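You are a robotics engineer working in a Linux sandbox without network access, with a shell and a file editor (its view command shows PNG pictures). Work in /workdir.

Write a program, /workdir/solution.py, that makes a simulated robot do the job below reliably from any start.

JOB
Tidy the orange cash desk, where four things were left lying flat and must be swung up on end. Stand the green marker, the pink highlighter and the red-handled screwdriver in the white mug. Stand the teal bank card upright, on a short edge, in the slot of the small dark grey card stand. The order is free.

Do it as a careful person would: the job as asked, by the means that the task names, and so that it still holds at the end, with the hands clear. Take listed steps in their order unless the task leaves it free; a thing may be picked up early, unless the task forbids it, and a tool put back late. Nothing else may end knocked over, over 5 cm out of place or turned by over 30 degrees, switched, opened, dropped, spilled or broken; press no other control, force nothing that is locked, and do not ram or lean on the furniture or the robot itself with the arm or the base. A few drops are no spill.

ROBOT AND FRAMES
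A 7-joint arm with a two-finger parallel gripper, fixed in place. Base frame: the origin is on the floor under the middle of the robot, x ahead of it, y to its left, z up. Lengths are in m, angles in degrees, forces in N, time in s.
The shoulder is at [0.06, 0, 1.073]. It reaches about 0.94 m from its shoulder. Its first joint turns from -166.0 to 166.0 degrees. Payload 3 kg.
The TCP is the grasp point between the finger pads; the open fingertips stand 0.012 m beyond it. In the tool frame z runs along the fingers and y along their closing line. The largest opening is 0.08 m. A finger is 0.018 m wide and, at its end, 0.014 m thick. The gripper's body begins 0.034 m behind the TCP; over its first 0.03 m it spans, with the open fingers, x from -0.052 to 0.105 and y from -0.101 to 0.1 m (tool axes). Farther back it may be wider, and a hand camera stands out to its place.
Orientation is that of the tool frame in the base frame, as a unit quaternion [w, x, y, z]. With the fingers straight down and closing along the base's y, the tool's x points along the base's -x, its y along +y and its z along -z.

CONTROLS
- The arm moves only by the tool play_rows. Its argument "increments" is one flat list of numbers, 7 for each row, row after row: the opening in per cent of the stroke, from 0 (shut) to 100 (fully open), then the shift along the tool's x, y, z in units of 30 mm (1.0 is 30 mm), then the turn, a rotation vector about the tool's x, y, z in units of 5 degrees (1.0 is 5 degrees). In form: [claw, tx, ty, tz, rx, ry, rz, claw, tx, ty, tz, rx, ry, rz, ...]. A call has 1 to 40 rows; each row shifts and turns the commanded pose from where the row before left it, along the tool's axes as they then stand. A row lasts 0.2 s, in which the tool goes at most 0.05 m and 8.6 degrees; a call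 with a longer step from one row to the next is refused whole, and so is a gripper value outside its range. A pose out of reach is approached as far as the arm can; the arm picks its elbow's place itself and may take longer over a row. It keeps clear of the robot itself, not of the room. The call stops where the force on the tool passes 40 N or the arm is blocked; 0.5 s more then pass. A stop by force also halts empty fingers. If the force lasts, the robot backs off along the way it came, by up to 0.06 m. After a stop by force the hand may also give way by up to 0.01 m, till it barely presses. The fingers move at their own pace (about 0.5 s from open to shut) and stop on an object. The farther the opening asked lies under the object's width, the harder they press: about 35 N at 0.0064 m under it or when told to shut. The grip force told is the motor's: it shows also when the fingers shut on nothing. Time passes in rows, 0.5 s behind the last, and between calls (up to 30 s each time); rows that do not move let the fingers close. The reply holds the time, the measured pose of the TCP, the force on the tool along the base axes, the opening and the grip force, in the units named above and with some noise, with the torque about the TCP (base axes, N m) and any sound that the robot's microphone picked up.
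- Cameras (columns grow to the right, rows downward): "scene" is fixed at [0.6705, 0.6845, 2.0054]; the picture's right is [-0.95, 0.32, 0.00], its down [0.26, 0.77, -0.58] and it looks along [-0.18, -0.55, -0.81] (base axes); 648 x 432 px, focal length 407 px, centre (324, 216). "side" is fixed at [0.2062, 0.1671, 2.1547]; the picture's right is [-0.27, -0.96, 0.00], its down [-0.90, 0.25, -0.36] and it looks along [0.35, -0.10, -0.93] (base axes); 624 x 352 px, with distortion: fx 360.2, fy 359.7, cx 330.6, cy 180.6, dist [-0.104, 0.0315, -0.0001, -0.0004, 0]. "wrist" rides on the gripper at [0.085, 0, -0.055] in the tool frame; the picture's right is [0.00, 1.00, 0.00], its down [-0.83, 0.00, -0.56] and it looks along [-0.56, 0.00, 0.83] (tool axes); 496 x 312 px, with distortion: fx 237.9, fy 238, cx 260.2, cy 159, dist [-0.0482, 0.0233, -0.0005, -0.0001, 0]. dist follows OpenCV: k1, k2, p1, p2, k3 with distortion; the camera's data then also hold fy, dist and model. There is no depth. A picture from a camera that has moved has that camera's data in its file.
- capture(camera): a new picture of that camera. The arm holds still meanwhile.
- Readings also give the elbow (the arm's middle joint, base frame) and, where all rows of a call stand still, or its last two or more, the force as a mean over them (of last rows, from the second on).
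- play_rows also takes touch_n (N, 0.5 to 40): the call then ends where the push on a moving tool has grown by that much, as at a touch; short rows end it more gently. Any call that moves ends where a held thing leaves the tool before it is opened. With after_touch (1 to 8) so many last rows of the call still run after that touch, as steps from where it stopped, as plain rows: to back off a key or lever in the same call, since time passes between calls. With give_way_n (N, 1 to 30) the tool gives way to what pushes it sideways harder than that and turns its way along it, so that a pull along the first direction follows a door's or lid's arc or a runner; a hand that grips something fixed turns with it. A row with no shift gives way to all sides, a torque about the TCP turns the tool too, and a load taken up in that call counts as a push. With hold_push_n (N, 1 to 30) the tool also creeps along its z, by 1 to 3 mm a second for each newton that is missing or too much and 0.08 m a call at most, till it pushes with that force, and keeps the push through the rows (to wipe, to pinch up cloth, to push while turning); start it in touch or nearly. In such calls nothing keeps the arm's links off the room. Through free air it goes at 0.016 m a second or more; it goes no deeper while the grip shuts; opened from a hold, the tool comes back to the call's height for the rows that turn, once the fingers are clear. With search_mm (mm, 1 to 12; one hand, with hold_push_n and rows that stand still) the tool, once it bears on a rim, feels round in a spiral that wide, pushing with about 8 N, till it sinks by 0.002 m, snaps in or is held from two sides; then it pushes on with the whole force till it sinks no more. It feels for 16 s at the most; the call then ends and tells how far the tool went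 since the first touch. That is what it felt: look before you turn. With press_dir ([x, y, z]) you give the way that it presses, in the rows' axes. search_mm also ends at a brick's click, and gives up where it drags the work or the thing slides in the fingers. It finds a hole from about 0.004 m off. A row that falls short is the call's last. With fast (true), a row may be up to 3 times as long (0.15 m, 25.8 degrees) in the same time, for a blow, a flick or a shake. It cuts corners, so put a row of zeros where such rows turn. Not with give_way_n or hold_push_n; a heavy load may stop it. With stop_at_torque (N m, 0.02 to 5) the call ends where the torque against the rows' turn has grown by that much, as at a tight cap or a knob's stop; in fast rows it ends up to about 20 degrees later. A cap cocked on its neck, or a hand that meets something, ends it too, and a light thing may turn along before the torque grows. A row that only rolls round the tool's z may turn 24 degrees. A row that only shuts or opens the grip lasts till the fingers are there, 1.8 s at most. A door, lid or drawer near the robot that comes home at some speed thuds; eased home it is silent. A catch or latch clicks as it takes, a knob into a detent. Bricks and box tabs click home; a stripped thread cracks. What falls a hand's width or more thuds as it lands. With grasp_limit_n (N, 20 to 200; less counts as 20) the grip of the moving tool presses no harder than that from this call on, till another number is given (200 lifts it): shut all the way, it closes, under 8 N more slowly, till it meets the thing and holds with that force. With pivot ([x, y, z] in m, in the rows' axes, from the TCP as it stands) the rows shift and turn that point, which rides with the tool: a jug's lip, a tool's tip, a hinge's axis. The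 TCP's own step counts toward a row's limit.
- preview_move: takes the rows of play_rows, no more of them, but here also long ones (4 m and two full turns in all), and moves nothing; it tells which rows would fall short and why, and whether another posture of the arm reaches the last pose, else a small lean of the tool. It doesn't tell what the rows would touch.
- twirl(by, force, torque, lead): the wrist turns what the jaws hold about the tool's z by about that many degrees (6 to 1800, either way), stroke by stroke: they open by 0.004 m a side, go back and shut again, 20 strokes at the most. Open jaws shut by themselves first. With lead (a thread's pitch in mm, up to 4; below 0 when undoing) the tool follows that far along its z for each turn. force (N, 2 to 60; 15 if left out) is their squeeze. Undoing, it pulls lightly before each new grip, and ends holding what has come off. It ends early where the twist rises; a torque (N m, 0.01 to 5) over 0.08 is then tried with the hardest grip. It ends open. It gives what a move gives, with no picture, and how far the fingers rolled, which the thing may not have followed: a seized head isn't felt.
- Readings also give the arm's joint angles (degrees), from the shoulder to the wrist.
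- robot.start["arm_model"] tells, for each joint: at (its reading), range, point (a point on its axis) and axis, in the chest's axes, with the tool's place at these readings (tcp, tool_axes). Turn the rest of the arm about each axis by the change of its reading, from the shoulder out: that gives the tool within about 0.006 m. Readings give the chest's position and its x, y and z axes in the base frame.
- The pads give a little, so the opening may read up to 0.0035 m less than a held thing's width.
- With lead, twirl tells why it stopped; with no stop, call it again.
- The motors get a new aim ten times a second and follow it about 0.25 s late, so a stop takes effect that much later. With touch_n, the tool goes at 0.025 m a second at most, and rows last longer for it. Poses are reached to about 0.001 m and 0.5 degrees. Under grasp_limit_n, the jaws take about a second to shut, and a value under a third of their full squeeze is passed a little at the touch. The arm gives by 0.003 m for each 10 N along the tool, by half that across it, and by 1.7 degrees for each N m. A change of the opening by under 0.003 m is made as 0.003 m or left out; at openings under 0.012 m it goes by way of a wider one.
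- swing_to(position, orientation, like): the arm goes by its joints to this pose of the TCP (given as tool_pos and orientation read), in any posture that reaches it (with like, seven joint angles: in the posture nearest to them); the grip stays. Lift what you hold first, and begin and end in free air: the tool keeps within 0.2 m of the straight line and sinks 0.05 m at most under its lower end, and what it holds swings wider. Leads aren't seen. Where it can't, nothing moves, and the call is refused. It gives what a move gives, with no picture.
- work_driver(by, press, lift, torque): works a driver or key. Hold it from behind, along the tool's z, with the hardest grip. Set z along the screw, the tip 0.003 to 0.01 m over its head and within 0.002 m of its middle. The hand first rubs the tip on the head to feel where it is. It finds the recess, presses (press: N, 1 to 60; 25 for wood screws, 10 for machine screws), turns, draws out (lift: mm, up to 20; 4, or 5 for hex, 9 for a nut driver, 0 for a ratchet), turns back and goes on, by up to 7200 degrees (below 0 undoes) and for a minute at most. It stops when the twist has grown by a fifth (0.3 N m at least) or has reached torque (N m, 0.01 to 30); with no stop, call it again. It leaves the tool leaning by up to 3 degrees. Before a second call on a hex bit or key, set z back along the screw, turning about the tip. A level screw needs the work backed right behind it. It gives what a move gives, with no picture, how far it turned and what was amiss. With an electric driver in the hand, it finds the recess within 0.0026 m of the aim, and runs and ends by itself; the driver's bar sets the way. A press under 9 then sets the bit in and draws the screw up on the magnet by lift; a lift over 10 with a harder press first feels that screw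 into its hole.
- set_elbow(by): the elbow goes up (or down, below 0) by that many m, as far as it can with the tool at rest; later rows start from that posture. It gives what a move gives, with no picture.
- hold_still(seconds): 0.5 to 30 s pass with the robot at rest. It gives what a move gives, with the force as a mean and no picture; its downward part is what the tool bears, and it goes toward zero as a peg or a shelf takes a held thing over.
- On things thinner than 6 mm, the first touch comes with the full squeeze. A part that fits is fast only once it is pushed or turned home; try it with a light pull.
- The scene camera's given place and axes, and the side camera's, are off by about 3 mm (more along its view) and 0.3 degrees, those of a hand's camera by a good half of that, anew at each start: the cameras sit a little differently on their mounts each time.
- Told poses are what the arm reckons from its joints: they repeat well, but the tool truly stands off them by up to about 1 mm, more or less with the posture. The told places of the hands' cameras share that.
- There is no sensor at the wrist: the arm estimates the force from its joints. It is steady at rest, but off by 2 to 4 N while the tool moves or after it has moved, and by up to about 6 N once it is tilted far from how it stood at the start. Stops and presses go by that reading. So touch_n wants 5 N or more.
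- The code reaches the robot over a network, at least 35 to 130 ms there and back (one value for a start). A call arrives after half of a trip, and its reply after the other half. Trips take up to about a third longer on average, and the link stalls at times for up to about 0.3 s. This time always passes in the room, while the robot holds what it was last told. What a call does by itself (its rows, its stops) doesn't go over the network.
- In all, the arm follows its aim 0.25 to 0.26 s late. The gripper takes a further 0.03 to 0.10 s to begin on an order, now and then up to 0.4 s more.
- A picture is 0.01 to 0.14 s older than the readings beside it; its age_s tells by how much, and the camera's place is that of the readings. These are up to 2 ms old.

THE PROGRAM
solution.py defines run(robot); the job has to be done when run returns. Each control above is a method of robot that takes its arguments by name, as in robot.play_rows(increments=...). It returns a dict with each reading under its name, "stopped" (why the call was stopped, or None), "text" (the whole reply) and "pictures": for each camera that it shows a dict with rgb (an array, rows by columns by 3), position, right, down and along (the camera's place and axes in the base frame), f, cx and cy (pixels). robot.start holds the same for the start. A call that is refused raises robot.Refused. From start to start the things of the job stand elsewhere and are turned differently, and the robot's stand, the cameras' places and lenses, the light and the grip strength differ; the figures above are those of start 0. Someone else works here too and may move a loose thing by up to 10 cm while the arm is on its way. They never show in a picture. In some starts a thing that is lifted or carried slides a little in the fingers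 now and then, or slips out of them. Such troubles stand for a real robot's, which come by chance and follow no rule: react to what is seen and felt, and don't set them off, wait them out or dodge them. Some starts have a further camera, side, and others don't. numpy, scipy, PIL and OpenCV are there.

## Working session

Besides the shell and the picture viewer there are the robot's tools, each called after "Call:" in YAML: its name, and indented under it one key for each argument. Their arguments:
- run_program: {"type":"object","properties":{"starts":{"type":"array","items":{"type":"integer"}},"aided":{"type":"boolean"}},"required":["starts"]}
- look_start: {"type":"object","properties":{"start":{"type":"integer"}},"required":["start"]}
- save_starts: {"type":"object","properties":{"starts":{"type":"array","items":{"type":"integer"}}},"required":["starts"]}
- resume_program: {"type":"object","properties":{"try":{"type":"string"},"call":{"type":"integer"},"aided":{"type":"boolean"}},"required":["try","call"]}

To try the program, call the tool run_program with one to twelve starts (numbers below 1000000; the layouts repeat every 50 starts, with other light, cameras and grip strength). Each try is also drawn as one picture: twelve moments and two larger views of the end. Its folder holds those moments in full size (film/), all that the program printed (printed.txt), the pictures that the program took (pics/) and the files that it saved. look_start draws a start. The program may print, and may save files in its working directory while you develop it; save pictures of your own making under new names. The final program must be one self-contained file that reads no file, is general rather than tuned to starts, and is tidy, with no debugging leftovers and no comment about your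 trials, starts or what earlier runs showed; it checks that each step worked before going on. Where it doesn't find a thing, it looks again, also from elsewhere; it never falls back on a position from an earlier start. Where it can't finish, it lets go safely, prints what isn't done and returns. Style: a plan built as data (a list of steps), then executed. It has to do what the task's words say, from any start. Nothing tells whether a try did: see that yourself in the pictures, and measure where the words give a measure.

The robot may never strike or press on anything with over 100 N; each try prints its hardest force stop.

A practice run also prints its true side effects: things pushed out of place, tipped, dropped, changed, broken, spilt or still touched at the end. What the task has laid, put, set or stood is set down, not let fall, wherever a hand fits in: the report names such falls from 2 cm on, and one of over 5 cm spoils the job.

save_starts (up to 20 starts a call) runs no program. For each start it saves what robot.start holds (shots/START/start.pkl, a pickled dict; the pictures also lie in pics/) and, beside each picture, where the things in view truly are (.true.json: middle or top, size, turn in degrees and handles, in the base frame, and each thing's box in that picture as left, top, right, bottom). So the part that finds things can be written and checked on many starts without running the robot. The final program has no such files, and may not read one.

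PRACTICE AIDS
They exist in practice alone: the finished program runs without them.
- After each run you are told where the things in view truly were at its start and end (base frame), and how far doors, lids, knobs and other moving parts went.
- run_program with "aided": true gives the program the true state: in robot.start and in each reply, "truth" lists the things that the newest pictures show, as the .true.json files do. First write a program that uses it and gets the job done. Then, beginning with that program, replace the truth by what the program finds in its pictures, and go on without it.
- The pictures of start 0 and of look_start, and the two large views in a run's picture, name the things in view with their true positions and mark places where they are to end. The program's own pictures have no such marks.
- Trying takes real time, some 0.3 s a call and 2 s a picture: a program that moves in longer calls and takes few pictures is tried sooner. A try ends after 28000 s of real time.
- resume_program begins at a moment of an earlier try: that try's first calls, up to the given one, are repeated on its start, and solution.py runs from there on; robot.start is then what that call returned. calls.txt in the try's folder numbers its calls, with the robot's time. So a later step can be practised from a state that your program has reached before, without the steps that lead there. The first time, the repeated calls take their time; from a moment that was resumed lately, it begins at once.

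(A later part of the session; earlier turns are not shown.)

```bash
cd /workdir && ls && wc -l src/*.py && cat build.sh && cat src/a_geometry.py src/b_kinematics.py src/c_things.py
```

```text
base.py
brief.sh
build.sh
camlib.py
core.py
deskf.py
devtruth.py
devwrap.py
e1.py
e2.py
e3.py
e4.py
e5.py
e6.py
e7.py
exp1.py
exp2.py
kin.py
lib.py
lp.py
mont.py
pics
runs
shots
solution.py
src
start0
summ.py
t_bias.py
t_cal.py
t_card.py
t_col.py
t_edge.py
t_far.py
t_fing.py
t_handle.py
t_handle2.py
t_im3.py
t_inmug.py
t_inmug2.py
t_log.py
t_mc.py
t_mc2.py
t_mc3.py
t_mc4.py
t_mug.py
t_mv.py
t_p17.py
t_p6.py
t_plan.py
t_plan2.py
t_vis.py
t_vis2.py
v
  137 src/a_geometry.py
  108 src/b_kinematics.py
  278 src/c_things.py
  220 src/d_arm.py
  355 src/e_vision.py
  150 src/f_sticks.py
  128 src/g_card.py
  295 src/h_job.py
 1671 total
#!/bin/sh
cd /workdir
cat src/[a-h]_*.py > core.py
if [ "$1" = final ]; then cp core.py solution.py; else cat core.py devtruth.py devwrap.py > solution.py; fi
python3 -m pyflakes core.py 2>/dev/null; python3 -c "import core"; wc -l core.py
"""Stands two pens and a screwdriver in the mug, and the bank card in the slot of its stand."""
from collections import Counter
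from typing import Callable, NamedTuple

import cv2
import numpy as np
from scipy.spatial.transform import Rotation

X, Y, UP = np.eye(3)
RANDOM = np.random.default_rng(0)


class Setback(Exception):
    """A step did not work out; it may be tried again after a fresh look."""


# ---------------------------------------------------------------- geometry

def norm(v):
    return np.linalg.norm(v, axis=-1)


def unit(v):
    v = np.asarray(v, float)
    return v / np.maximum(norm(v), 1e-12)[..., None]


def flat(v):
    return np.asarray(v, float) * [1, 1, 0]


def heading(angle):
    angle = np.asarray(angle, float)
    return np.stack([np.cos(angle), np.sin(angle), 0 * angle], -1)


def bearing(v):
    return np.arctan2(v[..., 1], v[..., 0])


def wrap(angle, period=2 * np.pi):
    return (angle + period / 2) % period - period / 2


def turn(axis, angle):
    """Rotation matrices about one unit axis, by an angle or an array of angles in radians."""
    cross = np.cross(np.eye(3), axis)
    angle = np.asarray(angle, float)[..., None, None]
    return np.eye(3) + np.sin(angle) * cross + (1 - np.cos(angle)) * (cross @ cross)


def axes_from(z, x):
    """Right-handed axes, as columns, with this z and with x as near to the given one as can be."""
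    z = unit(z)
    y = unit(np.cross(z, x))
    return np.stack([np.cross(y, z), y, np.broadcast_to(z, y.shape)], -1)


def grid(*values):
    return np.stack(np.meshgrid(*values, indexing="ij"), -1).reshape(-1, len(values)).astype(float)


class Pose(NamedTuple):
    """A place and axes, or a batch of them."""
    p: np.ndarray
    R: np.ndarray

    def moved(self, shift):
        return Pose(self.p + shift, self.R)

    def turned(self, directions):
        return np.atleast_2d(directions) @ np.swapaxes(self.R, -1, -2)

    def place(self, points):
        return self.p[..., None, :] + self.turned(points)

    def local(self, points):
        return (points - self.p) @ self.R

    def then(self, inner):
        """The pose that is `inner` as seen from this one."""
        return Pose(self.p + (self.R @ inner.p[..., None])[..., 0], self.R @ inner.R)

    def inverse(self):
        back = np.swapaxes(self.R, -1, -2)
        return Pose(-(back @ self.p[..., None])[..., 0], back)

    def ahead(self, distance):
        return self.moved(distance * self.R[..., 2])

    def pick(self, index):
        return Pose(self.p[index], self.R[index])

    def angle_to(self, other):
        return Rotation.from_matrix(self.R.T @ other.R).magnitude()

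    def towards(self, other, share):
        spin = Rotation.from_matrix(self.R.T @ other.R).as_rotvec()
        return Pose(self.p + share * (other.p - self.p), self.R @ Rotation.from_rotvec(share * spin).as_matrix())


class Block(NamedTuple):
    """A box with rounded edges; with no width and height it is a rod."""
    pose: Pose
    half: tuple
    radius: float = 0.0

    def distance(self, points):
        beyond = np.abs(self.pose.local(points)) - self.half
        return norm(np.maximum(beyond, 0)) + np.minimum(beyond.max(-1), 0) - self.radius


class Drum(NamedTuple):
    """An upright cylinder that reaches down from the middle of its top."""
    top: np.ndarray
    radius: float

    def distance(self, points):
        aside = norm(points[..., :2] - self.top[:2]) - self.radius
        above = points[..., 2] - self.top[2]
        return np.hypot(np.maximum(aside, 0), np.maximum(above, 0)) + np.minimum(np.maximum(aside, above), 0)


def rod(a, b, radius):
    a, b = np.asarray(a, float), np.asarray(b, float)
    across = np.eye(3)[np.argmin(np.abs(b - a))]
    return Block(Pose((a + b) / 2, axes_from(b - a, across)), (0, 0, norm(b - a) / 2), radius)


def gap(solids, points, radii=0.0):
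    """The least distance from each set of balls to any of the solids."""
    least = np.ones(points.shape[:-2])
    for solid in solids:
        least = np.minimum(least, (solid.distance(points) - radii).min(-1))
    return least


# ---------------------------------------------------------------- the robot's shape and reach

STROKE = 0.08
FINGERTIP = 0.012
FINGER_HALF_WIDTH = 0.009
FINGER_THICKNESS = 0.014
CAMERA_AT = np.array([0.085, 0.0, -0.055])
CAMERA_TILT = np.radians(34.1)
MAST = [rod((-0.155, 0.168, 0.7), (-0.135, 0.172, 1.55), 0.03), rod((-0.11, 0.12, 1.58), (-0.11, 0.23, 1.58), 0.07)]


def hand_points(opening):
    """Points on the outline of the fingers, the gripper's body and its camera, in the tool frame."""
    side = opening / 2
    outer = ((0.012, 0.0), (0.012, 0.007), (0.012, 0.014), (0.003, 0.0), (-0.007, 0.0), (0.0, 0.015),
             (-0.011, 0.019), (-0.022, 0.024), (-0.022, 0.008), (-0.032, 0.027))
    fingers = [(x, sign * (side + y), z) for z, y in outer for x in (-0.009, 0.009) for sign in (-1, 1)]
    return np.vstack([
        fingers,
        grid((-0.013, 0.013), np.linspace(-0.09, 0.09, 13), [-0.035]),
        grid((-0.021, 0.021), np.linspace(-0.1, 0.1, 13), [-0.041]),
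        grid((-0.027, 0, 0.027), (-0.102, 0.102), [-0.056]),
        grid((-0.032, 0.032), np.linspace(-0.102, 0.102, 9), (-0.075, -0.125)),
        grid([-0.052], (-0.016, 0, 0.016), (-0.044, -0.078)),
        grid([-0.037], (-0.016, 0, 0.016), [-0.044]),
        CAMERA_AT + grid((-0.015, 0.015), (-0.018, 0, 0.018), (-0.02, 0.013)) @ turn(Y, -CAMERA_TILT).T,
    ])


class Kinematics:
    """Forward and inverse kinematics for batches of postures, in radians."""

    def __init__(self, start):
        model, chest = start["arm_model"], np.array(start["chest position"])
        self.zero = np.radians(model["at"])
        self.low, self.high = np.radians(model["range"]).T + np.radians([[3], [-3]])
        self.points = np.vstack([model["point"], model["tcp"]]) + chest
        self.axes = unit(model["axis"])
        self.tool = Rotation.from_matrix(np.array(model["tool_axes"]).T).as_matrix()
        self.shoulder = self.points[0]
        # The elbow stays bent the usual way, and the hand camera stays off the forearm.
        self.low[3] = np.radians(30)
        self.high[5] = np.radians(140)

    def forward(self, q):
        """The tool's pose, and a point and an axis for each joint."""
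        q = np.atleast_2d(q)
        p, R = np.tile(self.shoulder, (len(q), 1)), np.tile(np.eye(3), (len(q), 1, 1))
        points, axes = [], []
        for i, axis in enumerate(self.axes):
            points.append(p)
            axes.append(R @ axis)
            R = R @ turn(axis, q[:, i] - self.zero[i])
            p = p + R @ (self.points[i + 1] - self.points[i])
        return Pose(p, R @ self.tool), np.stack(points, 1), np.stack(axes, 1)

    def inverse(self, goal, q, rounds=30):
        """Postures near q that give the goal poses, and which of them do."""
        q = np.array(np.atleast_2d(q))
        places, turns = np.broadcast_to(goal.p, (len(q), 3)), np.broadcast_to(goal.R, (len(q), 3, 3))
        reached, busy = np.zeros(len(q), bool), np.arange(len(q))
        for _ in range(rounds):
            if not len(busy):
                break
            tool, points, axes = self.forward(q[busy])
            spin = Rotation.from_matrix(turns[busy] @ tool.R.transpose(0, 2, 1)).as_rotvec()
            error = np.hstack([places[busy] - tool.p, 0.3 * spin])
            slopes = np.concatenate([np.cross(axes, tool.p[:, None] - points), 0.3 * axes], 2)
            normal = slopes.transpose(0, 2, 1) @ slopes + 1e-4 * np.eye(6)
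            step = (slopes @ np.linalg.solve(normal, error[..., None]))[..., 0]
            step *= 0.5 / np.maximum(np.abs(step).max(1, keepdims=True), 0.5)
            q[busy] = np.clip(q[busy] + step, self.low, self.high)
            reached[busy] = norm(error) < 4e-4
            busy = busy[~reached[busy]]
        return q, reached

    def seeds(self, places):
        """Rough elbow-up postures, one for each place, with the wrist turned at random."""
        usual = np.radians([0, 10, 0, 90, 0, 50, -45])
        spread = np.radians([35, 20, 35, 25, 100, 40, 150])
        q = usual + spread * RANDOM.uniform(-1, 1, (len(places), 7))
        q[:, 0] += bearing(places - self.shoulder)
        return np.clip(q, self.low, self.high)

    def strain(self, q):
        """A cost that grows near the joints' limits and with the elbow swung far aside."""
        slack = np.minimum(q - self.low, self.high - q)
        return (np.maximum(0, 1 - slack / 0.35) ** 2).sum(-1) + 0.2 * q[..., 2] ** 2 + 0.05 * q[..., 4] ** 2

    @staticmethod
    def link_balls(points, axes):
        """Balls that cover the links, from the upper arm to the flange; the last seven are the wrist."""
        layout = ((2, 2, -0.17, 0.07), (2, 2, -0.08, 0.07), (3, 3, -0.055, 0.065), (3, 3, 0.055, 0.065),
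                  (4, 4, -0.31, 0.07), (4, 4, -0.23, 0.07), (4, 4, -0.15, 0.07), (4, 4, -0.08, 0.06),
                  (5, 5, 0.0, 0.055), (5, 5, -0.075, 0.055), (5, 5, 0.075, 0.055),
                  (6, 6, -0.135, 0.05), (6, 6, -0.1, 0.05), (6, 6, -0.06, 0.048), (6, 6, -0.02, 0.048))
        centres = np.stack([points[:, at] + shift * axes[:, axis] for at, axis, shift, _ in layout], 1)
        return centres, np.array([ball[3] for ball in layout])

    def link_gap(self, q, solids):
        """How far the links keep from the solids, and the wrist and hand from the robot's own stand."""
        tool, points, axes = self.forward(q)
        centres, radii = self.link_balls(points, axes)
        own = MAST + [rod(self.shoulder - 0.35 * UP, self.shoulder, 0.125)]
        return np.minimum.reduce([gap(solids + MAST, centres, radii), gap(own, centres[:, -7:], radii[-7:]),
                                  gap(own, tool.place(hand_points(STROKE)[::3]))])


# ---------------------------------------------------------------- the things: their sizes, shapes and looks

DESK_TOP = 1.11
DESK_DEPTH, DESK_WIDTH, DESK_SLAB = 0.6, 0.944, 0.06
SHOWCASE_TOP = 1.05
MUG_RADIUS, MUG_BORE, MUG_HANDLE, MUG_HEIGHT, MUG_DEPTH = 0.039, 0.035, 0.077, 0.095, 0.0885
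MUG_RIM, MUG_FLOOR = DESK_TOP + MUG_HEIGHT, DESK_TOP + MUG_HEIGHT - MUG_DEPTH
CARD_LENGTH, CARD_WIDTH = 0.086, 0.054
SLOT_LENGTH, SLOT_WIDTH, STAND_HEIGHT, STAND_BASE = 0.056, 0.0033, 0.042, 0.012
SLOT_TOP, SLOT_FLOOR = DESK_TOP + STAND_HEIGHT, DESK_TOP + STAND_BASE


class Marks(NamedTuple):
    """Points where a colour should end, going outward by the given offsets; without offsets, where it should be."""
    colour: str
    weight: float
    points: np.ndarray
    outward: np.ndarray = None


def staggered(offsets):
    """Long offsets draw a fit in from afar, short ones make it exact."""
    return offsets * np.resize([0.1, 1.0, 0.25, 0.05, 0.55], offsets.shape[-2])[:, None]


def rectangle(half_x, half_y, count=10):
    along = np.linspace(-0.85, 0.85, count)
    points = np.vstack([grid((-1, 1), along, [0]), grid((-1, 1), along, [0])[:, [1, 0, 2]]])
    return points * (half_x, half_y, 0), np.trunc(points)


def circle(radius):
    outward = heading(np.linspace(0, 2 * np.pi, 45, endpoint=False))
    return radius * outward, outward


def silhouette(poses, eye, outline, low, high, reach):
    """Points and offsets on the edge of an upright body: at its foot on the near side, at its top on the far side."""
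    points, outward = poses.place(outline[0]), poses.turned(outline[1])
    near = ((eye - points) * outward).sum(-1, keepdims=True) > 0
    return points + np.where(near, low, high) * UP, staggered(reach * outward)


def box(pose, x, y, z):
    """The block that spans these ranges along the pose's axes."""
    spans = np.array([x, y, z])
    return Block(Pose(pose.place(spans.mean(1))[0], pose.R), np.ptp(spans, axis=1) / 2)


class Thing:
    """Its pose is at the middle of its foot unless told otherwise. It counts as seen from the score `sure` on."""
    name, colour, sure, turns = "", "", 0.35, 8
    anchor, height, rest_axes = np.zeros(3), 0.0, np.eye(3)

    def resting(self, places, yaws):
        return Pose(flat(places) + (DESK_TOP + self.height) * UP, turn(UP, yaws) @ self.rest_axes)


class Stick(Thing):
    """A pen or screwdriver. Its pose is at its middle, with z along it; `heads` are the ends that may point up."""
    rest_axes, sure, sure_in_mug = axes_from(X, Y), 0.3, 0.22

    def __init__(self, name, colour, heads, bands):
        self.name, self.colour, self.heads, self.bands = name, colour, heads, np.array(bands)
        self.length, self.radius = np.ptp(self.bands[:, :2]), self.bands[:, 2].max()
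        self.anchor, self.height = self.bands[self.bands[:, 2].argmax(), :2].mean() * UP, self.radius
        self.body = self.bands[self.bands[:, 2] > self.radius / 2, :2].ravel()[[0, -1]]
        self.coloured, self.plain = self.bands[self.bands[:, 3] > 0], self.bands[self.bands[:, 3] == 0]

    def solids(self, pose):
        return [Block(pose, (0, 0, self.length / 2 - self.radius / 2), self.radius)]

    def balls(self):
        return np.outer(np.linspace(-1, 1, 9) * (self.length / 2 - self.radius / 2), UP), self.radius

    def marks(self, poses, eye):
        axis = poses.R[:, None, :, 2]

        def sides(bands):
            spots = np.vstack([grid((-radius, radius), np.arange(a + 0.002, b, 0.004)) for a, b, radius, _ in bands])
            centres = poses.place(spots[:, 1:] * UP)
            outward = spots[:, :1] * unit(np.cross(axis, centres - eye))
            return centres + outward, staggered(outward)

        def ends(spots):
            spots = np.repeat(spots, 5, 0)
            centres = poses.place(spots[:, :1] * UP)
            sight = unit(centres - eye)
            slant = (axis * sight).sum(-1, keepdims=True)
            outward = spots[:, 1:] * unit(axis - slant * sight)
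            return centres + np.abs(slant) * outward, staggered(0.7 * outward)

        coloured, plain, (first, last) = self.coloured, self.plain, self.bands[[0, -1]]
        return [Marks(self.colour, 0.5, *sides(coloured)),
                Marks(self.colour, 0.2, *ends(np.vstack([coloured[:, [0, 2]] * (1, -1), coloured[:, [1, 2]]]))),
                Marks("white", 0.4 * np.diff(plain[:, :2]).sum() / self.length, *sides(plain)),
                Marks("cool", 0.25, *sides(self.bands)),
                Marks("cool", 0.05, *ends([(first[0], -first[2]), (last[1], last[2])]))]


class Card(Thing):
    """Its pose is at its middle, with z along its length and y across its faces."""
    name, colour, sure = "teal bank card", "teal", 0.3
    height, rest_axes = 0.0005, axes_from(X, Y)
    anchor = np.array([0.015, 0, 0.01])

    def solids(self, pose):
        return [Block(pose, (CARD_WIDTH / 2, 0, CARD_LENGTH / 2))]

    def balls(self):
        return grid((-0.5, 0, 0.5), [0], (-0.5, 0, 0.5)) * (CARD_WIDTH, 0, CARD_LENGTH), 0.0

    def marks(self, poses, eye):
        outline = [part[:, [0, 2, 1]] for part in rectangle(CARD_WIDTH / 2, CARD_LENGTH / 2, 20)]
        edge = silhouette(poses, eye, outline, 0, 0, 0.008)
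        return [Marks("teal", 0.8, *edge), Marks("cool", 0.2, *edge)]


class Mug(Thing):
    """Its x points to its handle."""
    name, colour, sure, turns = "white mug", "cool", 0.4, 2
    anchor = 0.07 * UP

    def solids(self, pose):
        return [Drum(flat(pose.p) + MUG_RIM * UP, MUG_RADIUS), box(pose, (0, MUG_HANDLE), (-0.008, 0.008), (0, 0.088))]

    def marks(self, poses, eye):
        return [Marks("cool", 0.5, *silhouette(poses, eye, circle(MUG_RADIUS), 0.002, MUG_HEIGHT, 0.012)),
                Marks("pale", 0.15, poses.place(circle(MUG_BORE + 0.002)[0]) + MUG_HEIGHT * UP),
                Marks("shade", 0.3, *silhouette(poses, eye, circle(MUG_BORE), MUG_HEIGHT, MUG_HEIGHT, 0.003))]


class Handle(Thing):
    """The mug, known by the bow of its handle alone."""

    def marks(self, poses, eye):
        radial = heading(np.repeat(np.linspace(-1.2, 1.4, 15), 2))[:, [0, 2, 1]]
        centres, along = poses.place((0.045, 0, 0.054) + 0.027 * radial), poses.turned(np.cross(radial, Y))
        outward = np.resize([-0.0055, 0.0055], (30, 1)) * unit(np.cross(along, centres - eye))
        return [Marks("cool", 0.35, centres + outward, outward / 2), Marks("cool", 0.65, centres)]


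class Stand(Thing):
    """Its x runs along its slot."""
    name, colour, sure = "card stand", "dark", 0.5
    anchor = 0.01 * UP

    def solids(self, pose):
        return [box(pose, (-0.04, 0.04), (-0.025, 0.025), (0, STAND_BASE)),
                box(pose, (-0.0315, 0.0315), (-0.0055, 0.0055), (0, STAND_HEIGHT))]

    def marks(self, poses, eye):
        return [Marks("dark", 1.0, *silhouette(poses, eye, rectangle(0.04, 0.025), 0, STAND_BASE, 0.012))]


class Slot(Thing):
    """The stand, known by the mouth of its slot alone."""
    name, sure = "slot of the card stand", 0.4

    def marks(self, poses, eye):
        points, outward = rectangle(SLOT_LENGTH / 2, SLOT_WIDTH / 2, 20)
        points[:40, 1] /= 2
        return [Marks("black", 1.0, *silhouette(poses, eye, (points, outward), STAND_HEIGHT, STAND_HEIGHT, 0.0016))]


class Terminal(Thing):
    """Its x runs from its keys to its card reader."""
    name, colour = "card terminal", "dark"
    anchor = np.array([0.08, 0, 0.03])

    def solids(self, pose):
        return [box(pose, (-0.11, 0.11), (-0.05, 0.05), (0, 0.04)),
                box(pose, (-0.094, 0.006), (-0.037, 0.037), (0, 0.0465)),
                box(pose, (0.067, 0.085), (-0.035, 0.035), (0, 0.062))]

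    def marks(self, poses, eye):
        return [Marks("dark", 0.85, *silhouette(poses, eye, rectangle(0.11, 0.05, 15), 0.002, 0.038, 0.015)),
                Marks("pale", 0.15, poses.place(grid((0.028, 0.042), np.linspace(-0.03, 0.03, 5), [0.04])))]


class Sign(Thing):
    """Its x runs along its board."""
    name, colour = "sign", "cool"
    anchor = 0.01 * UP

    def solids(self, pose):
        return [box(pose, (-0.07, 0.07), (-0.03, 0.03), (0, 0.01)), box(pose, (-0.07, 0.07), (-0.005, 0.005), (0, 0.086))]

    def marks(self, poses, eye):
        return [Marks("dark", 0.8, *silhouette(poses, eye, rectangle(0.07, 0.03), 0, 0.006, 0.012)),
                Marks("pale", 0.2, poses.place(grid(np.linspace(-0.05, 0.05, 6), [0], (0.02, 0.075))))]


class Desk(Thing):
    """Its pose is at the middle of the top's edge that faces the robot, with x into the desk."""
    name = "orange desk"

    def solids(self, pose):
        half, lower = DESK_WIDTH / 2, SHOWCASE_TOP - DESK_TOP
        showcases = [box(pose, (-1.2, -0.02), (0.148, 0.62), (-1, lower)), box(pose, (0, 0.7), (-1.6, -half), (-1, lower))]
        return [box(pose, (0, DESK_DEPTH), (-half, half), (-1, 0))] + showcases

    def spots(self, spacing):
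        return grid(np.arange(spacing / 2, DESK_DEPTH, spacing), np.arange(spacing / 2, DESK_WIDTH, spacing) - DESK_WIDTH / 2, [0])

    def marks(self, poses, eye):
        middles = poses.moved(DESK_DEPTH / 2 * poses.R[..., 0])
        return [Marks("orange", 0.6, *silhouette(middles, eye, rectangle(DESK_DEPTH / 2, DESK_WIDTH / 2, 40), -DESK_SLAB, 0, 0.04)),
                Marks("orange", 0.4, poses.place(self.spots(0.07)))]


class DeskEdge(Thing):
    """A stretch of the desk's near edge, about its pose."""
    name = "edge of the desk"

    def marks(self, poses, eye):
        points = grid([0], np.linspace(-0.16, 0.16, 80), [0])
        return [Marks("orange", 1.0, *silhouette(poses, eye, (points, 0 * points - X), -DESK_SLAB, 0, 0.006))]


class Pads(Thing):
    """The seams between the dark pads and the white fingers of the open gripper. Its pose is the tool's."""
    name, sure = "finger pads", 0.7

    def marks(self, poses, eye):
        seam = np.vstack([np.linspace((0.0102, 0.0086, 0.0085), (0.0102, 0.0086, -0.003), 10),
                          np.linspace((0.0085, 0.0072, -0.0052), (-0.0055, 0.0076, -0.0048), 10)]) + STROKE / 2 * Y
        seams = np.vstack([seam, seam * (1, -1, 1)])
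        return [Marks("black", 1.0, poses.place(seams), staggered(0.002 * np.sign(seams[:, 1:2]) * poses.R[:, None, :, 1]))]


class CardEdge(Thing):
    """The held card as the hand camera sees it: edge on, as a dark line that ends at its lower corner."""
    name, sure = "edge of the card", 0.1

    def marks(self, poses, eye):
        def line(start, stop):
            points = poses.place(grid([CARD_WIDTH / 2], [0], CARD_LENGTH / 2 + np.linspace(start, stop, 40)))
            aside = np.resize([0.001, -0.001], (40, 1)) * poses.R[:, None, :, 1]
            return points + 1.38 * aside, aside

        return [Marks("unlit", 0.1, *line(-0.04, 0)), Marks("unlit", 0.5, *line(-0.008, 0.0017)),
                Marks("unlit", -0.55, *line(0.0017, 0.012))]


# A band runs along a stick: from, to, its radius, and whether it has the stick's colour.
MARKER = Stick("green marker", "green", (1, -1),
               ((-0.0675, -0.06, 0.008, 1), (-0.06, 0.021, 0.0083, 0), (0.021, 0.0675, 0.009, 1)))
HIGHLIGHTER = Stick("pink highlighter", "pink", (1, -1), ((-0.061, -0.055, 0.008, 0), (-0.055, 0.061, 0.0083, 1)))
SCREWDRIVER = Stick("red-handled screwdriver", "red", (-1,),
                    ((-0.0715, -0.064, 0.007, 0), (-0.064, 0.016, 0.0073, 1), (0.016, 0.0715, 0.0025, 0)))
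STICKS = (HIGHLIGHTER, MARKER, SCREWDRIVER)
CARD, MUG, STAND, TERMINAL, SIGN, DESK = Card(), Mug(), Stand(), Terminal(), Sign(), Desk()
CARD_EDGE, HANDLE, SLOT, DESK_EDGE, PADS = CardEdge(), Handle(), Slot(), DeskEdge(), Pads()


class Scene(dict):
    """Where each thing was seen last, and which things stand where they should. What the hand holds is not in it."""

    def __init__(self):
        super().__init__()
        self.standing = set()

    def __missing__(self, thing):
        raise Setback(f"the place of the {thing.name} is not known")

    def resting(self):
        return [thing for thing in self if thing is not DESK and thing not in self.standing]

    def solids(self, but=()):
        return [solid for thing, pose in self.items() if thing not in but for solid in thing.solids(pose)]

    def inland(self, points):
        """How far the points are from the nearest edge of the desk; below zero they are beyond it."""
        x, y, _ = np.moveaxis(self[DESK].local(points), -1, 0)
        return np.minimum(np.minimum(x, DESK_DEPTH - x), DESK_WIDTH / 2 - np.abs(y))
```

```bash
cd /workdir && cat src/d_arm.py src/g_card.py
```

```text
# ---------------------------------------------------------------- moving the arm

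class Options(NamedTuple):
    """Ways to go through a chain of poses: the candidate each belongs to, its first and last posture, its cost."""
    index: np.ndarray
    first: np.ndarray
    last: np.ndarray
    cost: np.ndarray


def travel(a, b):
    """The cost of going from one posture to another."""
    return ((a - b) ** 2 * (0.3, 0.2, 0.3, 0.1, 0.12, 0.1, 0.06)).sum(-1)


class Arm:
    """Moves the robot. `hold` is the load's pose in the tool frame; `haven` is a free pose straight back from here."""

    def __init__(self, robot, scene):
        self.robot, self.scene, self.model = robot, scene, Kinematics(robot.start)
        self.opening = STROKE
        self.load = self.hold = None
        self.read(robot.start)
        self.haven = self.tool

    def read(self, reply, aim=None):
        """Takes in the readings. Rows go on from the pose that was aimed at, or else from the measured one."""
        self.tool = Pose(np.array(reply["tool_pos"]), Rotation.from_quat(np.roll(reply["orientation"], -1)).as_matrix())
        self.q = np.radians(reply["joint angles"])
        self.width, self.squeeze, self.stopped = reply["gripper_width"], reply["grasp_force"], reply.get("stopped")
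        if "left the tool" in (self.stopped or "") or (self.load in STICKS and self.width < 0.003):
            self.load = None
        arrived = aim is not None and not self.stopped and norm(self.tool.p - aim.p) < 0.004 and self.tool.angle_to(aim) < 0.04
        self.aim = aim if arrived else self.tool
        return arrived

    def follow(self, path, pace=0.02, **guards):
        """Goes along (pose, opening) pairs, by `pace` metres a row at most, and tells whether it arrived."""
        rows, here = [], self.aim
        for goal, self.opening in path:
            start = here
            count = int(np.ceil(max(norm(goal.p - start.p) / pace, start.angle_to(goal) / min(0.13, 15 * pace), 1e-9)))
            for share in np.arange(1, count + 1) / count:
                there = start.towards(goal, share)
                step = here.inverse().then(there)
                spin = Rotation.from_matrix(step.R).as_rotvec(degrees=True)
                rows.append([100 * self.opening / STROKE, *step.p / 0.03, *spin / 5])
                here = there
        for first in range(0, len(rows), 40):
            reply = self.robot.play_rows(increments=np.ravel(rows[first:first + 40]).tolist(), **guards)
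            if reply["stopped"]:
                break
        return self.read(reply, here)

    def move(self, *poses, pace=0.02, **guards):
        if not self.follow([(pose, self.opening) for pose in poses], pace, **guards):
            raise Setback(f"the hand did not get where it should ({self.stopped or 'it fell short'})")

    def feel(self, goal, slack=0.004):
        """Goes slowly till it touches, and tells whether it came within `slack`. An early touch has to be felt twice."""
        last_touch = None
        while True:
            self.follow([(goal, self.opening)], 0.003, touch_n=5.5)
            near = norm(self.tool.p - goal.p) < slack
            if near or not self.stopped or (last_touch is not None and last_touch - norm(self.tool.p - goal.p) < 0.003):
                return near
            last_touch = norm(self.tool.p - goal.p)

    def back_out(self, *via):
        """Goes to the haven, which it need not meet exactly."""
        if norm(self.tool.p - self.haven.p) > 0.003:
            self.follow([(pose, self.opening) for pose in (*via, self.haven)], 0.008)
        if norm(self.tool.p - self.haven.p) > 0.02:
            raise Setback(f"the hand could not back out ({self.stopped or 'it fell short'})")

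    def grip(self, opening):
        self.follow([(self.aim, opening)])

    def settle(self, pose, point):
        """Brings a point of the tool exactly to its place in the pose, and gives the shift of the aim that took."""
        shift = np.zeros(3)
        for _ in range(4):
            self.move(pose.moved(shift + 0.003 * UP), pose.moved(shift), pace=0.003)
            miss = flat(pose.place(point) - self.tool.place(point))[0]
            if norm(miss) < 0.0005:
                break
            shift += 0.8 * miss
        return shift + 0.2 * miss

    def drag(self, press, stop):
        """Bears lightly on the desk from one pose to the other, and lifts off again."""
        self.follow([(self.aim, self.opening)] * 4, hold_push_n=5)
        self.aim = press
        self.follow([(pose, self.opening) for pose in (press, press, stop)], 0.003, hold_push_n=5)
        self.aim = self.tool
        self.follow([(self.tool.moved(0.012 * UP), self.opening)], 0.004)
        self.aim = self.tool
        self.haven = self.tool.moved(0.05 * UP)
        self.follow([(self.haven, self.opening)], 0.01)

    def take(self, thing, hold):
        self.load, self.hold = thing, hold
        del self.scene[thing]

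    def release(self, opening):
        self.scene[self.load], self.load = self.tool.then(self.hold), None
        self.grip(opening)

    def hand_room(self, tools):
        """How far the hand and its load keep from everything at these poses."""
        solids = self.scene.solids()
        least = gap(solids, tools.place(hand_points(self.opening)))
        if self.load:
            centres, radius = self.load.balls()
            least = np.minimum(least, gap(solids + MAST, tools.then(self.hold).place(centres), radius))
        return least

    def clearance(self, q):
        return np.minimum(self.model.link_gap(q, self.scene.solids()), self.hand_room(self.model.forward(q)[0]))

    def options(self, chain, usable, tries=1):
        """Postures for the usable candidates of a chain of batched poses, which the tool passes in straight moves."""
        index = np.repeat(np.flatnonzero(usable), tries)
        q = self.model.seeds(chain[0].p[index])
        q[RANDOM.random(len(q)) < 0.2] = self.q
        solids, first, cost = self.scene.solids(), None, np.zeros(len(q))
        for poses in chain:
            after, ok = self.model.inverse(poses.pick(index), q)
            room = self.model.link_gap(after, solids)
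            ok &= room > 0.012
            if first is None:
                first = after
            else:
                ok &= np.abs(after - q).max(1, initial=0) < 0.7
            cost = np.maximum(cost, self.model.strain(after) + 30 * np.maximum(0, 0.04 - room))
            index, q, first, cost = index[ok], after[ok], first[ok], cost[ok]
        return Options(index, first, q, cost)

    def choose(self, chain, cost, tries=1, purpose="get there"):
        """The cheapest candidate that the arm can go through, and the posture in which it begins."""
        found = self.options(chain, np.isfinite(cost), tries)
        if not len(found.index):
            raise Setback(f"found no way to {purpose}")
        best = np.argmin(found.cost + cost[found.index] + travel(found.first, self.q))
        return found.index[best], found.first[best]

    def route(self, goal):
        """Postures that lead to the goal through free air, with any load kept over the desk as far as can be."""
        shares = np.linspace(0, 1, 5)[:, None]
        straight = self.q + shares * (goal - self.q)
        count = 4 * int(2 + np.abs(goal - self.q).max() * 1.5) + 1
        blend = np.maximum(0, 1 - 4 * np.abs(np.linspace(0, 1, count)[:, None] - shares.T))
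        ends = self.clearance(np.array([self.q, goal]))
        places = self.model.forward(np.array([self.q, goal]))[0].p

        def bent(bends):
            return np.clip(straight + np.pad(bends.reshape(-1, 3, 7), ((0, 0), (1, 1), (0, 0))),
                           np.minimum(self.model.low, straight), np.maximum(self.model.high, straight))

        def judge(bends):
            q = (blend @ bent(bends)).reshape(-1, 7)
            track = self.model.forward(q)[0].p.reshape(-1, count, 3)
            wanted = np.minimum(0.05, (ends + 0.2 * norm(track[:, :, None] - places)).min(2))
            lack = (wanted - self.clearance(q).reshape(-1, count)).max(1)
            cost = 150 * np.maximum(0, lack) + norm(np.diff(track, axis=1)).sum(1) + 0.03 * (bends ** 2).sum(1)
            if self.load:
                cost += 4 * np.maximum(0, 0.1 - self.scene.inland(track)).mean(1) + track[..., 2].mean(1)
            return cost, lack

        best = np.zeros((1, 21))
        cost, lack = judge(best)
        for attempt, spread in enumerate((0.3, 0.2, 0.1, 0.5, 0.3, 0.2, 0.1, 0.5, 0.3, 0.1)):
            if lack[0] < 0.008 and (attempt >= 3 or count < 16 or not self.load):
                break
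            bends = RANDOM.normal(size=(30, 1, 7)) * [[0.75], [1], [0.75]] + 0.3 * RANDOM.normal(size=(30, 3, 7))
            trials = np.vstack([best, best + spread * RANDOM.random((30, 1)) * bends.reshape(30, 21)])
            costs, lacks = judge(trials)
            best, lack = trials[[costs.argmin()]], lacks[[costs.argmin()]]
        if lack[0] > 0.02:
            raise Setback("found no free way for the arm")
        knots = bent(best)[0]
        return knots[1:] if best.any() else knots[-1:]

    def swing(self, goal):
        """Goes by the joints to a posture."""
        knots = [self.q, *self.route(goal)]
        for start, stop in zip(knots, knots[1:]):
            (self.carry if self.load else self.stroke)(start, stop)

    def carry(self, start, stop):
        """Takes the load slowly along the track of a swing, and brings the elbow back to that swing as it strays."""
        legs = 1 + int(np.abs(stop - start).max() / 0.45)
        for leg in np.linspace(start, stop, 2 * legs + 1)[1:].reshape(legs, 2, 7):
            tools = self.model.forward(leg)[0]
            arrived = self.follow([(tools.pick(0), self.opening), (tools.pick(1), self.opening)])
            if not self.load or "force" in (self.stopped or ""):
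                raise Setback(f"the load did not get there ({self.stopped or 'the fingers are empty'})")
            if not arrived or np.abs(self.q - leg[1]).max() > 0.08:
                self.stroke(self.q, leg[1])

    def stroke(self, start, stop):
        """Swings from one posture to the next; a swing that is wide, or is refused, is made in two halves."""
        aim, span = self.model.forward(stop)[0].pick(0), np.degrees(np.abs(stop - start).max())
        if span < 55:
            try:
                reply = self.robot.swing_to(position=aim.p.tolist(), like=np.degrees(stop).tolist(),
                                            orientation=np.roll(Rotation.from_matrix(aim.R).as_quat(), 1).tolist())
            except self.robot.Refused:
                if span < 5:
                    raise
            else:
                arrived = self.read(reply, aim)
                self.haven = self.aim
                if not arrived:
                    raise Setback(f"the arm did not finish its swing ({self.stopped or 'it fell short'})")
                return
        self.stroke(start, (start + stop) / 2)
        self.stroke((start + stop) / 2, stop)


# ---------------------------------------------------------------- planning for the card

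OVERHANG = 0.029
DRAG_OPENING = 0.014
SCOOP_DEPTH = 0.022
CARD_HOLD = 0.065


def lying_cards(centres, yaws):
    return Pose(flat(centres) + (DESK_TOP + 0.0005) * UP, axes_from(heading(yaws), heading(yaws + np.pi / 2)))


def facing_inward(scene, card):
    """The same lying card with its z away from the desk's near edge."""
    inward = bearing(scene[DESK].R[:, 0])
    return lying_cards(card.p, inward + wrap(bearing(card.R[:, 2]) - inward, np.pi))


def scoop_opening(pitch):
    """An opening that lets the upper fingertip pass over the card."""
    return (0.013 + SCOOP_DEPTH * np.sin(pitch)) / np.cos(pitch)


def scoop_pose(cards, pitch, side, raised, opening):
    """The pitched tool with its lower pad under the card's free end, which is raised about the other end."""
    pitch, side, raised, opening = (np.asarray(value)[..., None] for value in (pitch, side, raised, opening))
    inward = cards.R[..., 2]
    along, normal = np.cos(pitch) * inward - np.sin(pitch) * UP, np.sin(pitch) * inward + np.cos(pitch) * UP
    free_end = cards.p + CARD_LENGTH * ((0.5 - np.cos(raised)) * inward + np.sin(raised) * UP)
    return Pose(free_end + opening / 2 * normal + (SCOOP_DEPTH - FINGERTIP) * along, axes_from(along, side * cards.R[..., 0]))


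def scoop_chain(cards, pitch, side):
    """The tool before the card, round its free end, with that end raised, and with the card taken in over the desk."""
    under, raised = scoop_pose(cards, pitch, side, -0.035, scoop_opening(pitch)), scoop_pose(cards, pitch, side, pitch, 0)
    return [under.moved(-0.04 * cards.R[..., 2]), under, raised, raised.moved(0.06 * cards.R[..., 2] + 0.05 * UP)]


def plan_scoop(arm, scene, cards, cost):
    """Of these cards lying over the edge, the best to scoop, with the pitch, the camera's side and the posture."""
    index, pitch, side = grid(np.arange(len(cost)), np.radians([24, 30, 36, 42, 48]), (-1, 1)).T
    index = index.astype(int)
    chain = scoop_chain(cards.pick(index), pitch, side)
    points, solids = hand_points(0.04), scene.solids(but=[CARD])
    room = np.minimum.reduce([gap(solids, poses.place(points[40:])) for poses in chain])
    outline = cards.pick(index).place(grid((-0.027, 0, 0.027), [0.005], np.linspace(-0.04, 0.09, 6)))
    free = (room > 0.007) & (gap(scene.solids(but=[CARD, DESK]), outline) > 0.005)
    cost = np.where(free, cost[index] + 4 * (pitch - 0.4) ** 2 + 50 * np.maximum(0, 0.02 - room), np.inf)
    best, posture = arm.choose(chain, cost, 1 + 1200 // max(30, free.sum()), "scoop up the card")
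    return cards.pick(index[best]), pitch[best], side[best], posture


def scoop_site(arm, scene):
    """Where the card should lie, part way over the desk's near edge, in the desk's frame."""
    desk = scene[DESK]
    now = desk.local(scene[CARD].p)[1]
    along, yaw = grid(now + np.arange(-30, 31) * 0.025, np.radians([-20, -10, 0, 10, 20])).T
    cost = np.where(np.abs(along) < DESK_WIDTH / 2 - 0.08, 2 * np.abs(along - now) + np.abs(yaw), np.inf)
    places = np.outer(along, Y) + (CARD_LENGTH / 2 - OVERHANG) * X
    cards = lying_cards(desk.place(places), bearing(desk.R[:, 0]) + yaw)
    return desk.inverse().then(plan_scoop(arm, scene, cards.pick(np.isfinite(cost)), cost[np.isfinite(cost)])[0])


def plan_drag(arm, scene, site):
    """Tool poses that slide the card under the fingertips to the site, or a good part of the way, and the posture."""
    card, others = facing_inward(scene, scene[CARD]), scene.solids(but=[CARD, DESK])
    start, goal = (np.append(pose.p, bearing(pose.R[:, 2])) for pose in (card, site))
    goal[3] = start[3] + wrap(goal[3] - start[3])
    outline = grid(np.linspace(-0.5, 0.5, 4) * CARD_WIDTH, [0.005], np.linspace(-0.5, 0.5, 5) * CARD_LENGTH)
    least = min(0.004, gap(others, card.place(outline)) - 0.001)

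    def slide(a, b, steps):
        states = a + np.linspace(0, 1, steps)[:, None, None] * (b - a)
        return lying_cards(states[..., :3], states[..., 3])

    def length(a, b):
        blocked = gap(others, slide(a, b, 12).place(outline)).min(0) < least
        return norm((b - a) * (1, 1, 0, 0.06)), blocked

    count = 700
    share = RANDOM.uniform(0.2, 1, (count, 1))
    stops = start + share * (goal - start) + RANDOM.normal(size=(count, 4)) * (0.1, 0.1, 0, 0.3) * RANDOM.random((count, 1))
    stops[:150] = goal
    (first, blocked), (rest, barred) = length(start, stops), length(stops, goal)
    cost = 4 * (first + 1.5 * rest) + 1.5 * (rest > 0) + 2 * barred
    usable = ~blocked & ((rest == 0) | ((scene.inland(stops[:, :3]) > 0.04) & (first > 0.03)))

    tilt, yaw = RANDOM.uniform(-0.3, 0.5, count), RANDOM.uniform(-np.pi, np.pi, count)
    axes = axes_from(-UP, heading(start[3] + yaw)) @ turn(Y, tilt)
    tip = np.stack([-FINGER_HALF_WIDTH * np.sign(tilt), 0 * tilt, FINGERTIP + 0 * tilt], 1)
    press = Pose(card.p + 0.006 * card.R[:, 2] - (axes @ tip[..., None])[..., 0], axes)
    tools = slide(start, stops, 7).then(card.inverse().then(press))
    room = gap(others, tools.place(hand_points(DRAG_OPENING))).min(0)
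    cost += 2 * tilt ** 2 + 0.3 * np.sin(yaw) ** 2 + 60 * np.maximum(0, 0.015 - room)
    chain = [press.moved(0.06 * UP), press, tools.pick(2), tools.pick(4), tools.pick(6)]
    best, posture = arm.choose(chain, np.where(usable & (room > 0.005), cost, np.inf), 3, "slide the card")
    return press.pick(best), tools.pick((6, best)), posture


def upright_tool(place, yaw):
    """The tool pointing down, holding an upright card whose lower edge has its middle at this place."""
    return Pose(place + CARD_HOLD * UP, axes_from(-UP, heading(yaw)))


def plan_squaring(arm, scene):
    """A free spot near the stand where the card can be stood on the desk, turned as it will go into the slot."""
    stand, count = scene[STAND], 300
    yaw = bearing(stand.R[:, 0]) + np.pi * RANDOM.integers(2, size=count)
    spots = stand.p + RANDOM.uniform(0.05, 0.25, (count, 1)) * heading(RANDOM.uniform(-np.pi, np.pi, count))
    tools, others = upright_tool(spots, yaw), scene.solids(but=[DESK])
    bare = gap(others, tools.place(grid(np.linspace(-0.09, 0.04, 6), [0], [CARD_HOLD - 0.005])))
    free = (gap(others, tools.place(hand_points(0.02))) > 0.02) & (bare > 0.02) & (scene.inland(spots) > 0.07)
    cost = 4 * norm(spots - stand.p) + 20 * np.maximum(0, 0.04 - bare) + 10 * np.maximum(0, 0.11 - scene.inland(spots))
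    over_slot = upright_tool(np.tile(flat(stand.p) + (SLOT_TOP + 0.01) * UP, (count, 1)), yaw)
    chain = [tools.moved(0.06 * UP), tools, over_slot]
    best, posture = arm.choose(chain, np.where(free, cost, np.inf), 6, "bring the card to its stand")
    return tools.pick(best), posture


def corner_first(slot, hold):
    """Tool poses that dip the card's camera-side corner into the slot, run it to the slot's end and right the card."""
    corner = hold.then(Pose(np.array([CARD_WIDTH / 2, 0, CARD_LENGTH / 2]), np.eye(3)))
    end = SLOT_LENGTH / 2
    stages = ((end - 0.007, -0.004, 10), (end - 0.007, 0.004, 10), (end - 0.0003, 0.004, 10), (end - 0.0003, 0.007, 2), (end - 0.001, 0.009, 0))
    return [slot.then(Pose(np.array([x, 0, depth]), turn(Y, -np.radians(tilt)))).then(corner.inverse())
            for x, depth, tilt in stages]
```

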